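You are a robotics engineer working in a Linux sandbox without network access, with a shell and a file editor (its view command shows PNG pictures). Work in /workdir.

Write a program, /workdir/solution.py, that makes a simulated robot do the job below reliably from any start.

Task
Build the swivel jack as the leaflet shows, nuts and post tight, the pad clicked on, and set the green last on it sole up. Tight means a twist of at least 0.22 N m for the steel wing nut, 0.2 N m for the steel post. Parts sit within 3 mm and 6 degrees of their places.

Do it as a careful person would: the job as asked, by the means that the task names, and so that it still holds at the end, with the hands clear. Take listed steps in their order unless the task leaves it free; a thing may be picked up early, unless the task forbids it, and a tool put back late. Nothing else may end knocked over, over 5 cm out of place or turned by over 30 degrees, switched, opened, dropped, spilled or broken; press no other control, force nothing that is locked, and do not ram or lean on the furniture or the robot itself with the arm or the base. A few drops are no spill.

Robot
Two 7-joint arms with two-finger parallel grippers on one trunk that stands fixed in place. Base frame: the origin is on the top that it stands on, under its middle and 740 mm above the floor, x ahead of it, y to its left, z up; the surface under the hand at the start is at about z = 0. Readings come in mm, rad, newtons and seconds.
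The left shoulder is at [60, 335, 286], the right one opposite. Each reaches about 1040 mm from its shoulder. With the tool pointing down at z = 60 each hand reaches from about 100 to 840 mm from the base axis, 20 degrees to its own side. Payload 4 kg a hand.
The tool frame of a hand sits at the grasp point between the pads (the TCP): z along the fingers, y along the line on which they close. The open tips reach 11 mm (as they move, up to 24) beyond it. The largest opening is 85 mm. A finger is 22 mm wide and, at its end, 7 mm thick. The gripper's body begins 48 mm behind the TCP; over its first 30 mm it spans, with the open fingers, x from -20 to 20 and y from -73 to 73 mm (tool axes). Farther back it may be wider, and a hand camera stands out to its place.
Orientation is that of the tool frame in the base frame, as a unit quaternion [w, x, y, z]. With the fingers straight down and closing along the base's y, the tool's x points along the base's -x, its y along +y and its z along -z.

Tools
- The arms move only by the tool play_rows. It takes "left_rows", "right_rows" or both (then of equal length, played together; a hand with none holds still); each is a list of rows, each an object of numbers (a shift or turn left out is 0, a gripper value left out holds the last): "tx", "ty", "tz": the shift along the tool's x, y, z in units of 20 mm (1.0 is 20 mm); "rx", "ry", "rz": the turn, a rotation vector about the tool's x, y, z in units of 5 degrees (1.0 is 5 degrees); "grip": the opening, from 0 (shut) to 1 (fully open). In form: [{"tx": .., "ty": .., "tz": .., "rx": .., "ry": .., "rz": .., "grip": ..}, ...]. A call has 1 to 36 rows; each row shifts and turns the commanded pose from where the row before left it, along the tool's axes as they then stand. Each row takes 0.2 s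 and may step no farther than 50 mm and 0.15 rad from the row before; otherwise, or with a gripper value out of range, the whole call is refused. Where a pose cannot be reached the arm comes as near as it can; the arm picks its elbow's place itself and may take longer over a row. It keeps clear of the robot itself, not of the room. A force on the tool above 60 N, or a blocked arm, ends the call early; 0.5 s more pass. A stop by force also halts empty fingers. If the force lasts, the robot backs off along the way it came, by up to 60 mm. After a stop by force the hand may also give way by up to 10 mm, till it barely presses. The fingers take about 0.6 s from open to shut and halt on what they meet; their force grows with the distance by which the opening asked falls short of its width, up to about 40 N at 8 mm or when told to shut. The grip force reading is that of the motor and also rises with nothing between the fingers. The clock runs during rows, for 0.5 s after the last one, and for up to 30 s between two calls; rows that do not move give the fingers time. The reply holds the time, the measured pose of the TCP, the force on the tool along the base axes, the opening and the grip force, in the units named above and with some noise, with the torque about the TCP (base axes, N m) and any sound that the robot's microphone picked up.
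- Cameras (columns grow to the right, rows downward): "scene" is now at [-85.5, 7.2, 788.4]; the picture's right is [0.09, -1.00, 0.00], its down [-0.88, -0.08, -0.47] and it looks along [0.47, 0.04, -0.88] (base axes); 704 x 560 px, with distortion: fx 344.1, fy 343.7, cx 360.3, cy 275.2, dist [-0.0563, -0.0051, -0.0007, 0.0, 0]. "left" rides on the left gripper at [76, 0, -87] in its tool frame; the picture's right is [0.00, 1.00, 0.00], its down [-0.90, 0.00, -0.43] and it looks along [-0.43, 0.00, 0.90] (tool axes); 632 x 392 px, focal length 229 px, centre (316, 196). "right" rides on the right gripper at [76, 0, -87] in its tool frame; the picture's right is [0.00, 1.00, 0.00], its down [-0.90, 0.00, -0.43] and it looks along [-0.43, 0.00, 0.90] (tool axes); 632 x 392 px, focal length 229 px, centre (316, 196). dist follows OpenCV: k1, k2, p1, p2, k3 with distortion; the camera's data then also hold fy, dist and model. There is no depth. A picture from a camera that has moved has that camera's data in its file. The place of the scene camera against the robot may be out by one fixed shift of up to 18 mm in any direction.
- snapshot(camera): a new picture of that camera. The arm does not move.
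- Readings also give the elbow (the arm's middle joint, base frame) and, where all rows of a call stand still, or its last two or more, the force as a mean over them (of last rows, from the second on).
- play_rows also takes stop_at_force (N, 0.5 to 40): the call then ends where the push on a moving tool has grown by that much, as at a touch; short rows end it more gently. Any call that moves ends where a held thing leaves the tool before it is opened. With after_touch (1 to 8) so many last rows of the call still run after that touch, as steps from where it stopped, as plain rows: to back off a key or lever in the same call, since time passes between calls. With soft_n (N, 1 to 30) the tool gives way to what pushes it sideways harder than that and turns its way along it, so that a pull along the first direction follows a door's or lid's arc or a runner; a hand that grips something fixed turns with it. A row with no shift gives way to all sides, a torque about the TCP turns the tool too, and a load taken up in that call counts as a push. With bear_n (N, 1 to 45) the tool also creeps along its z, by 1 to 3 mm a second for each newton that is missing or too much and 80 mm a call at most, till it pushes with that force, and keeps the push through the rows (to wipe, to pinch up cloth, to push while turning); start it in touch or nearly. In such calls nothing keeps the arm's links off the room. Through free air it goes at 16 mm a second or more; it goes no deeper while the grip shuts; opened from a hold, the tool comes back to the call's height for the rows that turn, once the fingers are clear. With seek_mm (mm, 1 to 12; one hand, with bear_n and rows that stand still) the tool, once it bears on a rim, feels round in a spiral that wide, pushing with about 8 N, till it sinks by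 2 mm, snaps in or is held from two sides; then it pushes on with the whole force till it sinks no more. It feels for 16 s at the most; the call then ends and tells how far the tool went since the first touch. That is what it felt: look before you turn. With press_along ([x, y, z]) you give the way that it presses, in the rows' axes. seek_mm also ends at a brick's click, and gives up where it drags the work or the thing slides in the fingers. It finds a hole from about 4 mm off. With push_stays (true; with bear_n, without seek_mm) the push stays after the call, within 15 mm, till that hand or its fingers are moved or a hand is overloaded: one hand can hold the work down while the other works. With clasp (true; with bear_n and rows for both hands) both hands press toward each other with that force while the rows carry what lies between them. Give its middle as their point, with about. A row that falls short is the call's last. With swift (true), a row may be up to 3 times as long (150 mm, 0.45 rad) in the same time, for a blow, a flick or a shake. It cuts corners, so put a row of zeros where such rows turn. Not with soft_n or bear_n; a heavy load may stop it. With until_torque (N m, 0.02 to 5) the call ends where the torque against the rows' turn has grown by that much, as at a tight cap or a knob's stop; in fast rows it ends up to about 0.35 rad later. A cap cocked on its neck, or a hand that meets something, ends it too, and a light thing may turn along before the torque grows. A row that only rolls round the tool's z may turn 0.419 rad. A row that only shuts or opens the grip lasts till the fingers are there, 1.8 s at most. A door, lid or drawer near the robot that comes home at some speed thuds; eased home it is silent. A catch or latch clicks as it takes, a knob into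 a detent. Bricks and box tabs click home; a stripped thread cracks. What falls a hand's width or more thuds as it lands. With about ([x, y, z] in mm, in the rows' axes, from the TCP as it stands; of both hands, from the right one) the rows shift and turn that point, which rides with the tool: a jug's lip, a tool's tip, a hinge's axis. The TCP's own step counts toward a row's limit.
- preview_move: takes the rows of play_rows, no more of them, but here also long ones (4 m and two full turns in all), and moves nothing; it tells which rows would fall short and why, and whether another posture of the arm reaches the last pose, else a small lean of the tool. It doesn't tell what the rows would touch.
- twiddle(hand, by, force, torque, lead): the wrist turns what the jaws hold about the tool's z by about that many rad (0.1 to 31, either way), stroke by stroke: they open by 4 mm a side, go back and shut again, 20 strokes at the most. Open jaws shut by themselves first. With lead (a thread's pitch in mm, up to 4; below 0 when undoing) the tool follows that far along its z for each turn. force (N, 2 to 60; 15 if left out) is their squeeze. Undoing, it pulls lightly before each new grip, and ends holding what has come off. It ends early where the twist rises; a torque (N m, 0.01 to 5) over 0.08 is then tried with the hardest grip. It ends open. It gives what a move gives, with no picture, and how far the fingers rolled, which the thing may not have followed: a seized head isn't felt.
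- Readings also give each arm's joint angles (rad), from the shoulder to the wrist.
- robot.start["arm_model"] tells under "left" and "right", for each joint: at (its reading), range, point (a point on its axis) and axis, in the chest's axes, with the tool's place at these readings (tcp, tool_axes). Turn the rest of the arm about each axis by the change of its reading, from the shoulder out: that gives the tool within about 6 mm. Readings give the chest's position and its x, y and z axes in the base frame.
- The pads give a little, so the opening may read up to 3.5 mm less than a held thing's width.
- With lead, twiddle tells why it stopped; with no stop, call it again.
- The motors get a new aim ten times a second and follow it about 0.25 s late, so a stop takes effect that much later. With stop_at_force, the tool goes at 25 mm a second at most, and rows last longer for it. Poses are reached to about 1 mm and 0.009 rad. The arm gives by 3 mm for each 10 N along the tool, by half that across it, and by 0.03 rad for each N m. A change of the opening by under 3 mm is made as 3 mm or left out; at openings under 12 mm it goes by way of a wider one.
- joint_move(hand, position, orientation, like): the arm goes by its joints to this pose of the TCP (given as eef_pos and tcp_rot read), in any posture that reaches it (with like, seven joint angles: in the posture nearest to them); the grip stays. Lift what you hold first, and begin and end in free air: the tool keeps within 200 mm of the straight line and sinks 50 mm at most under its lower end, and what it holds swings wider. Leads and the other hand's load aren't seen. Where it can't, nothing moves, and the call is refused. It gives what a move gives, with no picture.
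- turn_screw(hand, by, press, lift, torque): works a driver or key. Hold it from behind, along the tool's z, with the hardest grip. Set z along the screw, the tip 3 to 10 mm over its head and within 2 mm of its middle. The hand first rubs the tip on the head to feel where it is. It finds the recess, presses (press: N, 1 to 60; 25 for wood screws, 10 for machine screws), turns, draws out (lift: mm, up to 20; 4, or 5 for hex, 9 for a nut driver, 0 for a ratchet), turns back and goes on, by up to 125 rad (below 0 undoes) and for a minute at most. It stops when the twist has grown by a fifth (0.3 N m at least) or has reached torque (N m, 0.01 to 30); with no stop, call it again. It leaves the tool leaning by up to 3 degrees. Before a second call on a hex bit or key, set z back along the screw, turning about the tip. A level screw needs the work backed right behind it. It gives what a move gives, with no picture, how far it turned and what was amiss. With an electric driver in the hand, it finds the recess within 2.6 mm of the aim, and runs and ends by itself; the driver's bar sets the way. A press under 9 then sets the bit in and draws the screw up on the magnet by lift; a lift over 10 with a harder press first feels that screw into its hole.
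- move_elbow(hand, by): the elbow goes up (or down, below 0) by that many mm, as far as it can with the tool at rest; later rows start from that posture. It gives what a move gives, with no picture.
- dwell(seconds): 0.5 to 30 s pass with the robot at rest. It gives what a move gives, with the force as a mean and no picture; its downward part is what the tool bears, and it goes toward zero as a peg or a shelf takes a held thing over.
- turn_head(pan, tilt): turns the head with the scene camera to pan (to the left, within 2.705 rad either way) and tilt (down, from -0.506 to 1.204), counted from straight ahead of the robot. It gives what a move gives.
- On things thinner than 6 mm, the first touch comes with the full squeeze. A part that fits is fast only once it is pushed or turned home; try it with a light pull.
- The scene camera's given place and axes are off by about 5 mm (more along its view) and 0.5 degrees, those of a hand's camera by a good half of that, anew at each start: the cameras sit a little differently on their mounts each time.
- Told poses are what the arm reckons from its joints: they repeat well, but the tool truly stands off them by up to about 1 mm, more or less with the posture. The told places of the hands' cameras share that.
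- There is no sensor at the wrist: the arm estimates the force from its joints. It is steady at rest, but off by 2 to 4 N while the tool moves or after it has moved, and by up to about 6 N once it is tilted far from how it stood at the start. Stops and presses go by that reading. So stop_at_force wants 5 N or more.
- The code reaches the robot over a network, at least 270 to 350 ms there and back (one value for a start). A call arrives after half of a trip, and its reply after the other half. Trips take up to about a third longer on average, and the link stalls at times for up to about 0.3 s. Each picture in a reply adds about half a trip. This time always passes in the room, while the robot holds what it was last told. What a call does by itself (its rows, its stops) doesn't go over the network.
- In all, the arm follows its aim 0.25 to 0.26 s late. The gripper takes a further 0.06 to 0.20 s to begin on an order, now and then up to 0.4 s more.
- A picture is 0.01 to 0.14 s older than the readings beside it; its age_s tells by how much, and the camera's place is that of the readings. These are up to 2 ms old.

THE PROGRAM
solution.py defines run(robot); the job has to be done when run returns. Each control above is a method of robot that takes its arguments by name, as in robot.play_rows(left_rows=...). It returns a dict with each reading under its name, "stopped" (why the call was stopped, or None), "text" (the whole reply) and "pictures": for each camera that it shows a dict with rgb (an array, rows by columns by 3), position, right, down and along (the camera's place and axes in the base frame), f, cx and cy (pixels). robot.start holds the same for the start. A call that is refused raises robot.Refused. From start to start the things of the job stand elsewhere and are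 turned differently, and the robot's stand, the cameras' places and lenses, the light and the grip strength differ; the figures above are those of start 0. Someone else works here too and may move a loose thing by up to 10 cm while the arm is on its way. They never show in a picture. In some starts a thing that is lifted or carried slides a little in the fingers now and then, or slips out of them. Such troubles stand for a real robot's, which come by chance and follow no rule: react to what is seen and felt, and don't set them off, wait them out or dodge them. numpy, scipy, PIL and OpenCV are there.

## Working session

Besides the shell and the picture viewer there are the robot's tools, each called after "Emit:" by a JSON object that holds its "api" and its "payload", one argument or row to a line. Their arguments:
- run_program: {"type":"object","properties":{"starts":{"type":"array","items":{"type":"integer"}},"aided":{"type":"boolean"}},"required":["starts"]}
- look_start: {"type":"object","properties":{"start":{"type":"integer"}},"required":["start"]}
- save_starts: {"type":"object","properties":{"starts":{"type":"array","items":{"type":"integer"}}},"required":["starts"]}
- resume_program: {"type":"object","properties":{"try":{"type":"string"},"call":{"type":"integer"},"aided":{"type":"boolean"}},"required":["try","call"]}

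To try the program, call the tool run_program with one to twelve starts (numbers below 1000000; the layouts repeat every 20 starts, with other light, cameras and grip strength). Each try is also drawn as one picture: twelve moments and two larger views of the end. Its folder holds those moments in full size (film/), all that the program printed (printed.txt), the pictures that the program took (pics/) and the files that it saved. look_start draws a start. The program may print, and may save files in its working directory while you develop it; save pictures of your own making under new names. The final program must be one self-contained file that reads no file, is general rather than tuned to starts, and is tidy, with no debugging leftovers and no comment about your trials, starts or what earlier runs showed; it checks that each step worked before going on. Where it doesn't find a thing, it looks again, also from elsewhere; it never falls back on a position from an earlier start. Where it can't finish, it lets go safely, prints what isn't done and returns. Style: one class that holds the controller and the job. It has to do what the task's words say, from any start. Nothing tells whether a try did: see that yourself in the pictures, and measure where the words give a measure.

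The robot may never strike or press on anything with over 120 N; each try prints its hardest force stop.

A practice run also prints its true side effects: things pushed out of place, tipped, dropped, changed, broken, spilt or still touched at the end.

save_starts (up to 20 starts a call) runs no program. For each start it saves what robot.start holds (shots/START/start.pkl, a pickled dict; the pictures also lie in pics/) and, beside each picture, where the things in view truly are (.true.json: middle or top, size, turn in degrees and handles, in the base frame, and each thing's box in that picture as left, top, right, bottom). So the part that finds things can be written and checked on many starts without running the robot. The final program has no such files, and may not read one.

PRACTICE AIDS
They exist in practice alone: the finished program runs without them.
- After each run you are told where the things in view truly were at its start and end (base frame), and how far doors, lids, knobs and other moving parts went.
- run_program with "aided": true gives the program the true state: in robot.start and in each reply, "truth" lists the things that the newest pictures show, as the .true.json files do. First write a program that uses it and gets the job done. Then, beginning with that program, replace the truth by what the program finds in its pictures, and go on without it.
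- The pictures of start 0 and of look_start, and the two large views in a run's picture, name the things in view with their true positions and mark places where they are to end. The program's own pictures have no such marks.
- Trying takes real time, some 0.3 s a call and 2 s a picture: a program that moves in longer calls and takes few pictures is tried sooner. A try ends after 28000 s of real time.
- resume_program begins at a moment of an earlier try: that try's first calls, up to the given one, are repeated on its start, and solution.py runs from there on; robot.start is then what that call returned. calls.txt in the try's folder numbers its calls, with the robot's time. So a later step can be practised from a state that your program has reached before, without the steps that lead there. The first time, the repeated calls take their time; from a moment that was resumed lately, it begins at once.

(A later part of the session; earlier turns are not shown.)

```bash
cd /workdir && wc -l src/*.py dev/*.py && cat src/a_geo.py src/b_kit.py
```

```text
   173 src/a_geo.py
   100 src/b_kit.py
   148 src/c_vis.py
    87 src/d_find.py
   124 src/e_arm.py
   323 src/g_class.py
   186 src/h_job.py
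   191 src/i_put.py
    55 src/k_build.py
    42 dev/base.py
    35 dev/cam.py
    24 dev/carve.py
    16 dev/carve2.py
    35 dev/carve3.py
    30 dev/col.py
    36 dev/dims.py
    40 dev/dims2.py
    27 dev/dv.py
    62 dev/dw.py
    32 dev/fake.py
    71 dev/harness.py
    36 dev/kin.py
     9 dev/mk.py
    16 dev/mont.py
    28 dev/rect.py
    49 dev/s_exp.py
    18 dev/s_pos.py
    23 dev/t1.py
    11 dev/t10.py
    13 dev/t11.py
    18 dev/t2.py
    14 dev/t3.py
    27 dev/t4.py
     5 dev/t5.py
     9 dev/t6.py
    11 dev/t7.py
    10 dev/t8.py
    16 dev/t9.py
    18 dev/t_survey.py
   216 dev/vis.py
  2384 total
"""Builds the swivel jack of the leaflet and sets the green last on it, sole up.

Every part has a small solid model. The hand cameras find the parts by colour and measure them by
fitting the models' edges; grips are chosen by checking reach and clearance at both ends of a carry.
Lengths are in mm, angles in degrees, and poses are 4x4 matrices in the robot's base frame.
"""
import os
from functools import lru_cache
from itertools import islice, product
from types import SimpleNamespace as Record

os.environ.setdefault("OPENBLAS_NUM_THREADS", "1")

import cv2
import numpy as np
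from scipy.spatial import ConvexHull
from scipy.spatial.transform import Rotation

UP = np.array([0.0, 0.0, 1.0])
HANDS = ("left", "right")


# ---------------------------------------------------------------- poses

def unit(v):
    return v / np.maximum(np.linalg.norm(v, axis=-1, keepdims=True), 1e-9)


def pose(at=(0, 0, 0), turn=(0, 0, 0)):
    """A pose from a place and a rotation vector or a rotation matrix."""
    out = np.eye(4)
    out[:3, 3] = at
    out[:3, :3] = turn if np.ndim(turn) == 2 else cv2.Rodrigues(np.radians(np.array(turn, float)))[0]
    return out


def spin(angle):
    return pose(turn=(0, 0, angle))


def inverse(T):
    return pose(-T[:3, :3].T @ T[:3, 3], T[:3, :3].T)


def apply(T, points):
    return np.asarray(points, float) @ T[:3, :3].T + T[:3, 3]


def shifted(T, by):
    return pose(T[:3, 3] + by, T[:3, :3])


def twisted(T, shift, turn, centre):
    """T turned about a point and then shifted."""
    return pose(centre + shift, turn) @ shifted(T, -centre)


def turn_between(A, B):
    """The rotation vector, in A's axes, that leads from A to B."""
    return np.degrees(Rotation.from_matrix(A[:3, :3].T @ B[:3, :3]).as_rotvec())


def gap(A, B):
    return np.linalg.norm(A[:3, 3] - B[:3, 3]), np.linalg.norm(turn_between(A, B))


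def tip_over(a, b):
    """The shortest rotation vector that takes direction a to direction b."""
    axis = np.cross(a, b)
    return unit(axis) * np.degrees(np.arctan2(np.linalg.norm(axis), np.dot(a, b)))


def tilt_of(T):
    return np.degrees(np.arccos(np.clip(T[2, 2], -1, 1)))


def heading(v):
    return np.degrees(np.arctan2(v[1], v[0]))


def pointing_down(yaw, lean=0.0):
    """The tool upright, then leaned about the line on which the fingers close."""
    return spin(yaw) @ pose(turn=(0, 180 - lean, 0))


# ---------------------------------------------------------------- solid models

def disc(r, x=0.0, y=0.0, sides=24):
    a = np.arange(sides) * 2 * np.pi / sides
    r = r / np.cos(np.pi / sides) ** 0.7
    return np.c_[x + r * np.cos(a), y + r * np.sin(a)]


def prism(outlines, low, high):
    outline = np.vstack(outlines)
    return np.vstack([np.c_[outline, np.full(len(outline), z)] for z in (low, high)])


def turned(*profile, x=0.0, y=0.0, sides=24):
    return np.vstack([np.c_[disc(r, x, y, sides), np.full(sides, z)] for r, z in profile])


def box(xs, ys, zs):
    return np.array(list(product(xs, ys, zs)), float)


def slab(length, width, height, corner):
    return prism([disc(corner, i * (length / 2 - corner), j * (width / 2 - corner), 12)
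                  for i in (-1, 1) for j in (-1, 1)], 0, height)


def solid(colour, points):
    hull = ConvexHull(points)
    return Record(colour=colour, hull=hull, corners=hull.points[hull.vertices],
                  planes=np.unique(hull.equations.round(4), axis=0))


def distance_to(piece, points):
    """How far the points lie outside a convex piece at the least; below zero inside it."""
    return (points @ piece.planes[:, :3].T + piece.planes[:, 3]).max(-1)


def edge_samples(a, b, first, second, sharp, step):
    count = max(1, round(np.linalg.norm(b - a) / step))
    return [[*(a + (b - a) * (t + 0.5) / count), *(b - a) / count, *first, *second, sharp] for t in range(count)]


def model(pieces, holes=(), marks=(), step=2.0):
    """A shape of convex pieces (colour, points), holes (x, y, radius, low, high) and printed outlines."""
    solids, rows = [solid(*piece) for piece in pieces], []
    for piece in solids:
        hull, mine = piece.hull, []
        for i, around in enumerate(hull.neighbors):
            for k, j in enumerate(around):
                first, second = hull.equations[[i, j], :3]
                if i < j and first @ second < 0.9999:
                    ends = hull.points[np.delete(hull.simplices[i], k)]
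                    mine += edge_samples(*ends, first, second, first @ second < 0.6, step)
        mine = np.array(mine)
        for other in solids:
            if other is not piece:
                mine = mine[distance_to(other, mine[:, :3]) > 0.05]
        rows += list(mine)
    lines = [(disc(r, x, y, 16), z, side) for x, y, r, low, high in holes
             for z, side in ((low, -UP), (high, UP)) if z is not None]
    for outline, z, side in lines + [(outline, z, UP) for outline, z in marks]:
        outline = np.c_[outline, np.full(len(outline), z)]
        for a, b in zip(outline, np.roll(outline, 1, 0)):
            rows += edge_samples(a, b, side, side, True, step)
    rows, corners = np.array(rows, float), np.vstack([piece.corners for piece in solids])
    middle = (corners.min(0) + corners.max(0)) / 2
    return Record(solids=solids, holes=holes, points=rows[:, :3], tangents=rows[:, 3:6], first=rows[:, 6:9],
                  second=rows[:, 9:12], sharp=rows[:, 12] > 0, corners=corners, middle=middle,
                  radius=np.linalg.norm(corners - middle, axis=1).max(), skin=np.vstack([corners, rows[:, :3]]))


def clearance(shape, T, others, enough=10.0):
    """The least gap between a shape and the bench or the other (shape, pose) pairs, up to `enough`."""
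    points, back = apply(T, shape.skin), inverse(T)
    low, high = points.min(0), points.max(0)
    least = min(enough, low[2])
    for other, place in others:
        corners = apply(place, other.corners)
        start, end = corners.min(0) - enough, corners.max(0) + enough
        if (start < high).all() and (end > low).all():
            close = apply(inverse(place), points[((points > start) & (points < end)).all(1)])
            corners = apply(back, corners[((corners > low - enough) & (corners < high + enough)).all(1)])
            for pieces, inside in ((other.solids, close), (shape.solids, corners)):
                if len(inside):
                    least = min(least, *(distance_to(piece, inside).min() for piece in pieces))
    return least


# ---------------------------------------------------------------- the kit

WOOD, GREY, TEAL, GREEN, GOLD, RED = range(6)
UPRIGHT, LYING, UPSIDE_DOWN = (0, 0, 0), (0, 90, 0), (0, 180, 0)
SPINDLE, STUD, INDEX, ROD = -70, 53, 18, 70


def kind(shape, grips=(), rests=(UPRIGHT,), period=0, reversible=False, floor_gap=1.0, least=0.16):
    """A sort of part. A grip is (x, low, high, width, yaw): an upright line that the pads can hold.

    The part looks the same again after `period` degrees about its z; 0 means that it is round,
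    and it is then gripped from any side. A reversible part is the same either way up.
    """
    shape.grips, shape.rests, shape.period, shape.reversible = grips, rests, period, reversible
    shape.colour, shape.floor_gap, shape.least = shape.solids[0].colour, floor_gap, least
    return shape


def tube(colour, outer, inner, height, rests=(UPRIGHT,)):
    shape = model([(colour, turned((outer, 0), (outer, height)))], [(0, 0, inner, 0, height)])
    return kind(shape, [(0, 0, height, 2 * outer, 0)], rests, reversible=True)


def last_shape():
    """The last on its sole with the toe along x: level slices of the heel, upright ones of the forefoot."""
    def heel(z, back, front, wide, fullness):
        around = disc(1, sides=28)
        x, y = (np.sign(around) * np.abs(around) ** (2 / fullness)).T
        return np.c_[(back + front) / 2 + (front - back) / 2 * x, wide * y, np.full(28, z)]

    def forefoot(x, wide, low, high):
        side = (0.86, 0), (0.97, 0.1), (1, 0.3), (0.92, 0.55), (0.72, 0.8), (0.35, 0.97)
        return [(x, sign * wide * y, low + (high - low) * z) for y, z in side for sign in (-1, 1)]

    rear = [heel(*row) for row in ((0, -106, 0, 27.5, 3), (12, -112, -4, 29.5, 2.8), (38, -111, 5, 28, 2.5),
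                                   (65, -105, 3, 25, 2.2), (90, -100, -7.5, 21.5, 2))]
    neck = [heel(z, -101, -7.5, 21.5, 2) for z in (85, LAST_HEIGHT)]
    front = [forefoot(*row) for row in (
        (-50, 28, 0, 65), (-20, 32, 0, 72), (0, 35, 0, 71), (16, 36.5, 0, 57), (32, 39.5, 0, 46), (48, 40, 0, 42),
        (64, 39, 0, 38), (80, 34.5, 1, 34), (95, 25.5, 5, 30.5), (105, 17.5, 5, 27), (111.5, 4, 7, 19))]
    pieces = rear, neck, front[:3], front[2:5], front[4:]
    return model([(GREEN, np.vstack(piece)) for piece in pieces], [(LAST_HOLE, 0, 5.5, None, LAST_HEIGHT)], step=3)


LAST_HOLE, LAST_HEIGHT, WAIST = -65.5, 109, 57
WING = [(7, 2), (15.5, 8), (19, 15), (18.5, 19.5), (15, 21), (12, 19.5), (7.5, 10)]
BED = kind(model(
    [(GREY, slab(250, 140, 10, 2))]
    + [(GREY, turned((4, 10), (4, 35), (3.2, 36), x=SPINDLE, y=y)) for y in (-STUD, STUD)]
    + [(GREY, turned((3, 10), (3, 21), (2, 22), x=INDEX, y=y)) for y in (-38, 38)],
    marks=[([(45, -65), (116, -65), (116, -50.5), (45, -50.5)], 10)], step=3), period=360)
KINDS = {
    "last": kind(last_shape(), [(-50, 86, 109, 43, 0)], period=360, least=0.08),
    "swivel arm": kind(model(
        [(TEAL, prism([disc(20), disc(15, 140)], 0, 14)), (GREY, turned((5, 14), (5, 100), (3.5, 102), x=140))],
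        [(0, 0, 8.4, 0, 14), (88, 0, 4.2, 0, 14)]), [(64, 0, 14, 35.5, 0)], period=360),
    "spindle foot": kind(model(
        [(TEAL, prism([disc(15, 0, -STUD), box((-26, 26), (-11, 11), (0,))[:, :2], disc(15, 0, STUD)], 0, 10)),
         (TEAL, turned((20, 10), (20, 18))), (GREY, turned((8, 18), (8, 46.5), (6.5, 48))),
         (GREY, turned((4, 48), (4, 56), (3.2, 57)))],
        [(0, y, 4.5, 0, 10) for y in (-STUD, STUD)]), [(0, 0, 10, 52, 90)], period=180),
    "saddle": kind(model(
        [(TEAL, turned((12.5, 0), (12.5, 12))), (TEAL, turned((18, 12), (18, 16))),
         (TEAL, turned((5.75, 16), (5.75, 22)))], [(0, 0, 5.5, 0, None)]), [(0, 11, 17, 36, 0)]),
    "pad": kind(model([(RED, turned((18, 0), (18, 12)))], [(0, 0, 5.5, 0, None)]), [(0, 0, 12, 36, 0)]),
    "index pin": kind(model(
        [(RED, turned((6.75, 38), (9, 44), (9, 50), (7, 52))), (RED, turned((8, 30), (8, 33), (6.75, 38))),
         (GREY, turned((3, 0), (4, 1.5), (4, 30)))]), [(0, 42, 52, 18, 0)], (LYING, UPRIGHT), least=0.1),
    "bearing ring": tube(GOLD, 20, 8.4, 8),
    "spacer": tube(GOLD, 12.5, 5.5, 10),
    "brass pin": kind(model([(GOLD, turned((4.2, 0), (5, 1), (5, 41), (4.2, 42)))]), [(0, 22, 42, 10, 0)],
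                      (UPRIGHT, LYING), reversible=True),
    "index block": kind(model(
        [(GREY, slab(24, 100, 26, 3))],
        [(0, y, 3.2 if abs(y) > 20 else 4.25, 0, 26) for y in (-38, -19, 0, 19, 38)]),
        [(0, 2, 26, 24, 90)], period=180, reversible=True),
    "collar": tube(GREY, 16, 8.5, 8),
    "sleeve": tube(GREY, 11, 5.5, 58, (UPRIGHT, LYING)),
    "post": kind(model([(GREY, turned((12.7, 0), (12.7, 28)))], [(0, 0, 5.25, None, 28), (0, 0, 3.8, 0, None)]),
                 [(0, 6, 28, 25, 0)], (UPRIGHT, LYING)),
    "wing nut": kind(model(
        [(GREY, turned((8.5, 0), (7.5, 10)))]
        + [(GREY, [(sign * x, y, z) for x, z in WING for y in (-1.75, 1.75)]) for sign in (-1, 1)],
        [(0, 0, 3.8, 0, 10)], step=1.5), [(0, 13, 21, 38, 90)], ((90, 0, 0), UPRIGHT), period=180, floor_gap=0.0),
    "washer": tube(GREY, 11, 4.3, 4),
}
PAIRS = ("spacer", "wing nut", "washer")

# What surrounds the bed, in the bed's own frame. Parts can rest on the first three.
BOARD = model([(WOOD, box((-419, 419), (-82.5, 226), (-12, 0)))], step=50)
RACK = model([(WOOD, box((-380, -364), (-46, 45), (0, 8)))], step=50)
HOLDER = model([(WOOD, box((168, 268), (169, 205), (0, 18)))], step=50)
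LEAFLET = model([(GREY, [(x, y + back, z) for x in (-225, 228) for y, z in ((234, -12), (379, 240))
                         for back in (0, 60)]), (GREY, box((-900, 900), (420, 500), (-12, 900)))], step=500)
FLANNEL = model([(RED, box((434, 700), (-100, 110), (-12, 28)))], step=500)
TRUNK = model([(GREY, turned((52, 0), (52, 130), sides=12)), (GREY, box((-60, 78), (-25, 36), (70, 130))),
               (GREY, turned((40, 130), (40, 800), sides=12))]
              + [(GREY, turned((52, 0), (52, 340), x=60, y=y, sides=12)) for y in (-335, 335)], step=500)
```

```bash
cd /workdir && cat src/c_vis.py src/d_find.py src/e_arm.py
```

```text
# ---------------------------------------------------------------- measuring in pictures

def project(view, points):
    local = (points - view.T[:3, 3]) @ view.T[:3, :3]
    depth = np.maximum(local[..., 2:], 1.0)
    return local[..., :2] / depth * view.f + view.centre, depth[..., 0]


def on_level(view, pixels, z):
    """Where the pixels' rays meet a level plane."""
    pixels = np.asarray(pixels, float)
    rays = np.concatenate([(pixels - view.centre) / view.f, np.ones_like(pixels[..., :1])], -1) @ view.T[:3, :3].T
    return view.T[:3, 3] + rays * (z - view.T[2, 3]) / np.minimum(rays[..., 2:], -1e-3)


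def in_picture(view, points):
    pixel, depth = project(view, points)
    height, width = view.free.shape
    inside = (depth > 20) & (pixel > 3).all(-1) & (pixel < (width - 4, height - 4)).all(-1)
    pixel = np.where(inside[..., None], pixel, 0).round().astype(int)
    return inside & view.free[pixel[..., 1], pixel[..., 0]]


def hidden_by(shape, eye, points):
    hidden = np.zeros(len(points), bool)
    for piece in shape.solids:
        near = points @ piece.planes[:, :3].T + piece.planes[:, 3] + 0.15
        fall = near - (piece.planes[:, :3] @ eye + piece.planes[:, 3] + 0.15)
        t = near / np.where(np.abs(fall) < 1e-9, 1e-9, fall)
        hidden |= np.where(fall > 0, t, 0.0).max(1) < np.where(fall > 0, 1.0, t).min(1)
    return hidden


def unhidden(view, points, others):
    """Which of the points the camera sees past the fingers and the other (shape, pose) pairs."""
    seen, eye = in_picture(view, points), view.T[:3, 3]
    low, high = np.minimum(points.min(0), eye), np.maximum(points.max(0), eye)
    for shape, T in others:
        corners = apply(T, shape.corners)
        if (corners.min(0) < high).all() and (corners.max(0) > low).all() and seen.any():
            back = inverse(T)
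            seen[seen] = ~hidden_by(shape, apply(back, eye), apply(back, points[seen]))
    return seen


def visible_edges(shape, T, view, others=()):
    toward = apply(inverse(T), view.T[:3, 3]) - shape.points
    a, b = (toward * shape.first).sum(1) > 0, (toward * shape.second).sum(1) > 0
    index = np.flatnonzero((a != b) | (shape.sharp & a))
    return index[unhidden(view, apply(T, shape.points[index]), [(shape, T), *others])]


def in_the_way(shape, T, views, others):
    """Those of the others that hide some of the shape in one of the views."""
    points = apply(T, shape.skin[::5])
    ends = np.vstack([points, *(view.T[:3, 3] for view in views)])
    low, high = ends.min(0), ends.max(0)
    return [(other, place) for other, place in others for corners in [apply(place, other.corners)]
            if (corners.min(0) < high).all() and (corners.max(0) > low + 0.5).all() for back in [inverse(place)]
            if any(hidden_by(other, apply(back, view.T[:3, 3]), apply(back, points)).any() for view in views)]


def match_edges(shape, T, view, index, reach):
    """For each edge sample, the nearest step in the picture across that edge."""
    points = apply(T, shape.points[index])
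    pixel, depth = project(view, points)
    along = project(view, points + shape.tangents[index] @ T[:3, :3].T)[0] - pixel
    normal = unit(along)[:, ::-1] * (1, -1)
    offsets = np.arange(-reach - 1, reach + 1.01, 0.5)
    at = (pixel[:, None] + offsets[:, None] * normal[:, None]).astype(np.float32)
    profile = cv2.remap(view.tones, at[..., 0], at[..., 1], cv2.INTER_LINEAR, borderMode=cv2.BORDER_REPLICATE)
    slope = np.linalg.norm(profile[:, 2:] - profile[:, :-2], axis=2)
    left, mid, right = slope[:, :-2], slope[:, 1:-1], slope[:, 2:]
    strength = mid / (mid + 0.03) * ((mid >= left) & (mid >= right))
    best = np.arange(len(index)), (strength * np.exp(-0.5 * (offsets[2:-2] / (0.6 * reach)) ** 2)).argmax(1)
    left, mid, right = left[best], mid[best], right[best]
    miss = offsets[2:-2][best[1]] + 0.25 * np.clip((right - left) / np.maximum(2 * mid - left - right, 1e-6), -1, 1)
    sight = (pixel - view.centre) / view.f
    pull = np.c_[normal, -(normal * sight).sum(1)] * (view.f / depth)[:, None] @ view.T[:3, :3].T
    return Record(points=points, pull=pull, miss=miss, strength=strength[best] ** 2,
                  length=np.minimum(np.linalg.norm(along, axis=1), 4.0))


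def slopes(match, centre):
    """How the matched edges move in the picture with a shift and with a turn about the centre."""
    return np.c_[match.pull, np.radians(np.cross(match.points - centre, match.pull))]


def robust_step(J, matches, reach, prior, moved):
    miss = np.concatenate([m.miss for m in matches])
    trust = np.concatenate([m.strength * m.length for m in matches]) * 0.3
    step = np.zeros(len(moved))
    for _ in range(4):
        weighted = J.T * (trust / (1 + ((miss - J @ step) / (0.25 * reach)) ** 2))
        step = np.linalg.solve(weighted @ J + prior, weighted @ miss - prior @ moved)
    return step


def fit(shape, T, views, slack, reaches=(6, 4, 3, 2, 2), others=(), axes=np.eye(3)):
    """The pose near T whose edges match the views; slack bounds its shifts and turns along the axes."""
    frame = np.kron(np.eye(2), axes)
    prior, moved = frame @ np.diag(1 / np.square(slack)) @ frame.T, np.zeros(6)
    others = in_the_way(shape, T, views, others)
    for reach in reaches:
        centre = apply(T, shape.middle)
        matches = [match_edges(shape, T, view, index, reach) for view in views
                   for index in [visible_edges(shape, T, view, others)] if len(index)]
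        if not matches:
            break
        step = robust_step(np.vstack([slopes(m, centre) for m in matches]), matches, reach, prior, moved)
        moved += step
        T = twisted(T, step[:3], step[3:], centre)
    return T


def edge_support(shape, T, views, others=()):
    """The share of the shape's visible edges that the views show, from 0 to 1."""
    got = total = 0.0
    for view in views:
        index = visible_edges(shape, T, view, others)
        if len(index):
            m = match_edges(shape, T, view, index, 2)
            got += (m.length * m.strength * np.exp(-0.5 * (m.miss / 0.7) ** 2)).sum()
            total += m.length.sum()
    return got / (total + 5)


def calibrate(shape, T, views):
    """How the camera truly sits on its mount, and the pose of a level thing seen in all the views."""
    mount, moved = np.eye(4), np.zeros(12)
    prior = np.diag(1 / np.square([4, 4, 4, 0.4, 0.4, 0.4, 30, 30, 0.02, 0.01, 0.01, 10]))
    for reach in (14, 12, 10, 10, 8, 8, 6, 6, 4, 4, 3, 3, 2, 2, 2):
        blocks, matches = [], []
        for view in views:
            view.T = view.told @ mount
            index = visible_edges(shape, T, view)
            if len(index) > 20:
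                matches.append(match_edges(shape, T, view, index, reach))
                own = -slopes(matches[-1], view.T[:3, 3]) @ np.kron(np.eye(2), view.T[:3, :3])
                blocks.append(np.c_[own, slopes(matches[-1], T[:3, 3])])
        step = robust_step(np.vstack(blocks), matches, reach, prior, moved)
        moved += step
        mount, T = mount @ pose(step[:3], step[3:6]), twisted(T, step[6:9], step[9:], T[:3, 3])
    for view in views:
        view.T = view.told @ mount
    return Record(mount=mount, T=T, support=edge_support(shape, T, views))


# ---------------------------------------------------------------- finding things by colour

def chroma(rgb):
    tones = np.log(cv2.GaussianBlur(rgb.astype(np.float32), (0, 0), 0.7) + 6)
    return tones[..., ::2] - tones[..., 1:2]


def wood_tint(view):
    """The colour cast of the bench top, which fills most of a view from above."""
    rows, columns = np.nonzero(view.free[::4, ::4])
    spots = on_level(view, 4 * np.c_[columns, rows], 0)
    bench = (np.abs(spots[:, :2] - (300, 100)) < (220, 500)).all(1)
    tints = view.chroma[::4, ::4][rows[bench], columns[bench]]
    warmth = tints[:, 0] - tints[:, 1]
    return np.median(tints[warmth > np.percentile(warmth, 40)], axis=0)


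def colours_of(tints):
    """The colour of each pixel, from its tint against the wood's."""
    red, blue = np.moveaxis(tints, -1, 0)
    return np.select([(red < -0.4) & (red + blue < -0.6), red < -0.27, (blue < -0.27) & (red < 0.3),
                      (red > 0.25) & (blue > -0.1 - red / 5), blue - 0.6 * red > 0.21],
                     [GREEN, TEAL, GOLD, RED, GREY], WOOD).astype(np.uint8)


def fill(canvas, pixels, value):
    outline = cv2.convexHull((np.clip(pixels, -2e4, 2e4) * 16).astype(np.int32))
    cv2.fillConvexPoly(canvas, outline, value, shift=4)


def paint(canvas, shape, T, view, corner=(0, 0), value=None):
    """Draws the shape's pieces from the back to the front, each in its colour or all in one value."""
    pieces = [(apply(T, piece.corners), piece.colour) for piece in shape.solids]
    for points, colour in sorted(pieces, key=lambda piece: -piece[0].mean(0) @ view.T[:3, 2]):
        depth = (points - view.T[:3, 3]) @ view.T[:3, 2] - 30
        ahead = depth > 0
        share = depth[ahead, None] / (depth[ahead, None] - depth[~ahead])
        cut = points[ahead, None] + share[..., None] * (points[~ahead] - points[ahead, None])
        if ahead.any():
            pixels = project(view, np.vstack([points[ahead], cut.reshape(-1, 3)]))[0]
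            fill(canvas, pixels - corner, colour if value is None else value)


def colour_match(shape, T, view, evidence, reach=0):
    """How well the shape's outline fits the evidence of its colour, and the best shift in pixels."""
    corners = apply(T, shape.corners)
    pixels = project(view, corners)[0]
    corner, size = np.floor(pixels.min(0)) - 5, np.ceil(np.ptp(pixels, axis=0)).astype(int) + 11
    if size.max() > 700:
        return 0.0, np.zeros(2)
    drawn = np.zeros(size[::-1], np.uint8)
    paint(drawn, shape, T, view, corner)
    inside, covered = (drawn == shape.colour).astype(np.float32), (drawn > 0).astype(np.uint8)
    if shape.colour == GREY:  # steel mirrors the wood except where it faces up
        top = np.full(size[::-1], 0.15, np.float32)
        fill(top, pixels[corners[:, 2] > corners[:, 2].max() - 9 * np.sin(np.radians(tilt_of(T))) - 1] - corner, 1)
        inside *= top
    for x, y, radius, low, high in shape.holes:
        z = high if T[2, 2] > 0 else low
        if z is not None:
            fill(inside, project(view, apply(T, turned((radius, z), x=x, y=y, sides=12)))[0] - corner, 0)
    around = cv2.dilate(covered, np.ones((7, 7), np.uint8)) > covered
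    stencil = (inside / max(inside.sum(), 1) - around / max(around.sum(), 1)).astype(np.float32)
    window = cv2.warpAffine(evidence, np.c_[np.eye(2), reach - corner], tuple(size + 2 * reach),
                            flags=cv2.INTER_NEAREST, borderValue=0.3)
    _, best, _, at = cv2.minMaxLoc(cv2.matchTemplate(window, stencil, cv2.TM_CCORR))
    return max(best, 0.0), np.array(at, float) - reach


def evidence_of(view, colour, others):
    """1 where the view shows the colour, 0 where not, and a little where other things are in the way."""
    covered = (~view.free).astype(np.uint8)
    for shape, T in others:
        if shape.solids[0].colour != WOOD:
            paint(covered, shape, T, view, value=1)
    covered = cv2.dilate(covered, np.ones((3, 3), np.uint8)) > 0
    return np.where(covered, 0.3, view.colours == colour).astype(np.float32)


def blobs(view, evidence):
    """Patches of the colour, as their pixel and their area in mm2 on the bench."""
    mask = cv2.morphologyEx((evidence > 0.5).astype(np.uint8), cv2.MORPH_OPEN, np.ones((2, 2), np.uint8))
    _, _, stats, centres = cv2.connectedComponentsWithStats(cv2.dilate(mask, np.ones((3, 3), np.uint8)))
    depth = project(view, on_level(view, centres[1:], 20))[1]
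    return zip(centres[1:], stats[1:, cv2.CC_STAT_AREA] * (depth / view.f) ** 2)


# ---------------------------------------------------------------- the arms and hands

SHOULDERS = {"left": np.array([60.0, 335.0, 286.0]), "right": np.array([60.0, -335.0, 286.0])}
UPPER_ARM, FOREARM, WRIST = 420.8, 314.4, 309.5
JOINT_RANGE = np.array([[-3.05, -2.19, -3.05, 0.04, -3.05, -2.04, -3.05], [3.05, 2.19, 3.05, 2.53, 3.05, 2.04, 3.05]])
CAMERA = np.array([76.0, 0.0, -87.0])
FULLY_OPEN = 85.0
LEANS = (0, 12, -12, 24, -24, 36, -36, 43, -43, 50, -50)


def partner(hand):
    return "right" if hand == "left" else "left"


def finger_tip(width):
    """How far the tips reach beyond the TCP at this opening."""
    return np.sqrt(57.15 ** 2 - (width / 2 - 5.8) ** 2) - 32.8


@lru_cache(maxsize=None)
def hand_model(width):
    half, tip, knuckle = width / 2, finger_tip(width), 65 + width / 8.5
    finger = [(half, tip), (half + 7, tip), (half + 13, tip - 30), (half, tip - 38)]
    links = [(half + 3, tip - 38), (half + 16, tip - 28), (half + 35, tip - 40), (knuckle, -57), (knuckle, -85),
             (12, -85), (12, -60)]
    pieces = [[(x, side * y, z) for y, z in outline for x in (-thick, thick)]
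              for outline, thick in ((finger, 11), (links, 20)) for side in (-1, 1)]
    pieces += [np.vstack([box((-20, 20), (-42, 42), (-47,)), turned((42, -66), (42, -160), sides=12)]),
               turned((50, -160), (50, -360), sides=12), box((44, 102), (-19, 19), (-130, -72)),
               box((-60, -30), (-28, 28), (-118, -68)), box((30, 85), (-49, 49), (-162, -124))]
    shape = model([(GREY, piece) for piece in pieces], step=9)
    shape.in_view = Record(solids=shape.solids[:5])
    return shape


def hand_shape(width):
    return hand_model(int(np.clip(round(width), 0, FULLY_OPEN)))


def euler_pairs(M):
    """Both z-y-z angle triples of each rotation."""
    a, c = np.arctan2(M[:, 1, 2], M[:, 0, 2]), np.arctan2(M[:, 2, 1], -M[:, 2, 0])
    b = np.arccos(np.clip(M[:, 2, 2], -1, 1))
    both = np.stack([np.c_[a, b, c], np.c_[a + np.pi, -b, c + np.pi]], 1)
    return (both + np.pi) % (2 * np.pi) - np.pi


def postures(hand, T):
    """Joint angles that put the tool at T, each with a strain that grows toward limits and a low elbow."""
    span = T[:3, 3] - WRIST * T[:3, 2] - SHOULDERS[hand]
    length = np.linalg.norm(span)
    if not 252 < length < UPPER_ARM + FOREARM - 12:
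        return np.zeros((1, 7)), np.array([np.inf])
    way, swivel = span / length, np.radians(np.arange(-60.0, 61, 15))[:, None]
    along = (UPPER_ARM ** 2 - FOREARM ** 2 + length ** 2) / (2 * length)
    high = unit(UP - way * way[2])
    out = np.cos(swivel) * high + np.sin(swivel) * np.cross(way, high)
    elbow = way * along + np.sqrt(UPPER_ARM ** 2 - along ** 2) * out
    upper, fore, hinge = elbow / UPPER_ARM, (span - elbow) / FOREARM, np.cross(out, way)
    first, second = (np.stack([np.cross(hinge, link), hinge, link], -1) for link in (upper, fore))
    joints = np.zeros((len(swivel), 2, 2, 7))
    joints[..., :3] = euler_pairs(first)[:, :, None]
    joints[..., 3] = np.arccos(upper[0] @ fore[0])
    joints[..., 4:] = euler_pairs(second.transpose(0, 2, 1) @ (T[:3, :3] * (-1, -1, 1)))[:, None]
    side = 1 if hand == "left" else -1
    joints = joints.reshape(-1, 7) * (-side, 1, side, 1, side, 1, side)
    room = np.minimum(joints - JOINT_RANGE[0], JOINT_RANGE[1] - joints)
    strain = (10 * np.maximum(0, 0.5 - room - 0.25 * np.eye(7)[3]) ** 2).sum(1) + np.repeat(swivel ** 2, 4)
    strain += 2 * np.maximum(0, np.abs(joints[:, [2, 4]]) - 1.4).sum(1) + max(0, length - 620) / 70
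    return joints, np.where(room.min(1) > 0.03, strain, np.inf)


def strain_at(hand, *poses):
    return max(postures(hand, T)[1].min() for T in poses)


def wrapped(angle):
    return (angle + 180) % 360 - 180


def yaw_between(A, B):
    """The turn about the vertical that brings A nearest to B."""
    R = B[:3, :3] @ A[:3, :3].T
    return np.degrees(np.arctan2(R[1, 0] - R[0, 1], R[0, 0] + R[1, 1]))


def bearing(hand, T):
    return heading(T[:3, 3] - WRIST * T[:3, 2] - SHOULDERS[hand])


def winding(hand, T):
    """About how far the wrist is rolled from the middle of its range, where the camera faces outward."""
    return wrapped(yaw_between(pointing_down(180), T) - bearing(hand, T))


def overwound(hand, T):
    return max(0, abs(winding(hand, T)) - 140) / 15


def between(A, B, step=45.0, turn_step=8.0, yaw=None, count=None):
    """Poses from A (left out) to B on a straight line, turning by `yaw` about the vertical on the way."""
    yaw = yaw_between(A, B) if yaw is None else yaw
    rest, shift = turn_between(spin(yaw) @ A, B), B[:3, 3] - A[:3, 3]
    count = count or max(1, np.ceil(max(np.linalg.norm(shift) / step, (abs(yaw) + np.linalg.norm(rest)) / turn_step)))
    return [pose(A[:3, 3] + t * shift, (spin(t * yaw) @ A @ pose(turn=t * rest))[:3, :3])
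            for t in np.arange(1, count + 1) / count]


def part_way(A, B, share):
    return A @ pose(share * (inverse(A) @ B)[:3, 3], share * turn_between(A, B))


def rows_through(poses):
    """The rows of play_rows that lead from the first pose through the others."""
    steps = [np.r_[(inverse(A) @ B)[:3, 3] / 20, turn_between(A, B) / 5] for A, B in zip(poses, poses[1:])]
    return [dict(zip(("tx", "ty", "tz", "rx", "ry", "rz"), step.round(5).tolist())) for step in steps]


def viewing(point, yaw, lean, distance):
    """The tool's pose from which its camera sees the point well clear of the fingers."""
    T = pointing_down(yaw, lean)
    return shifted(T, point - apply(T, CAMERA + distance * unit(np.array([-0.25, 0.0, 1.0]))))
```

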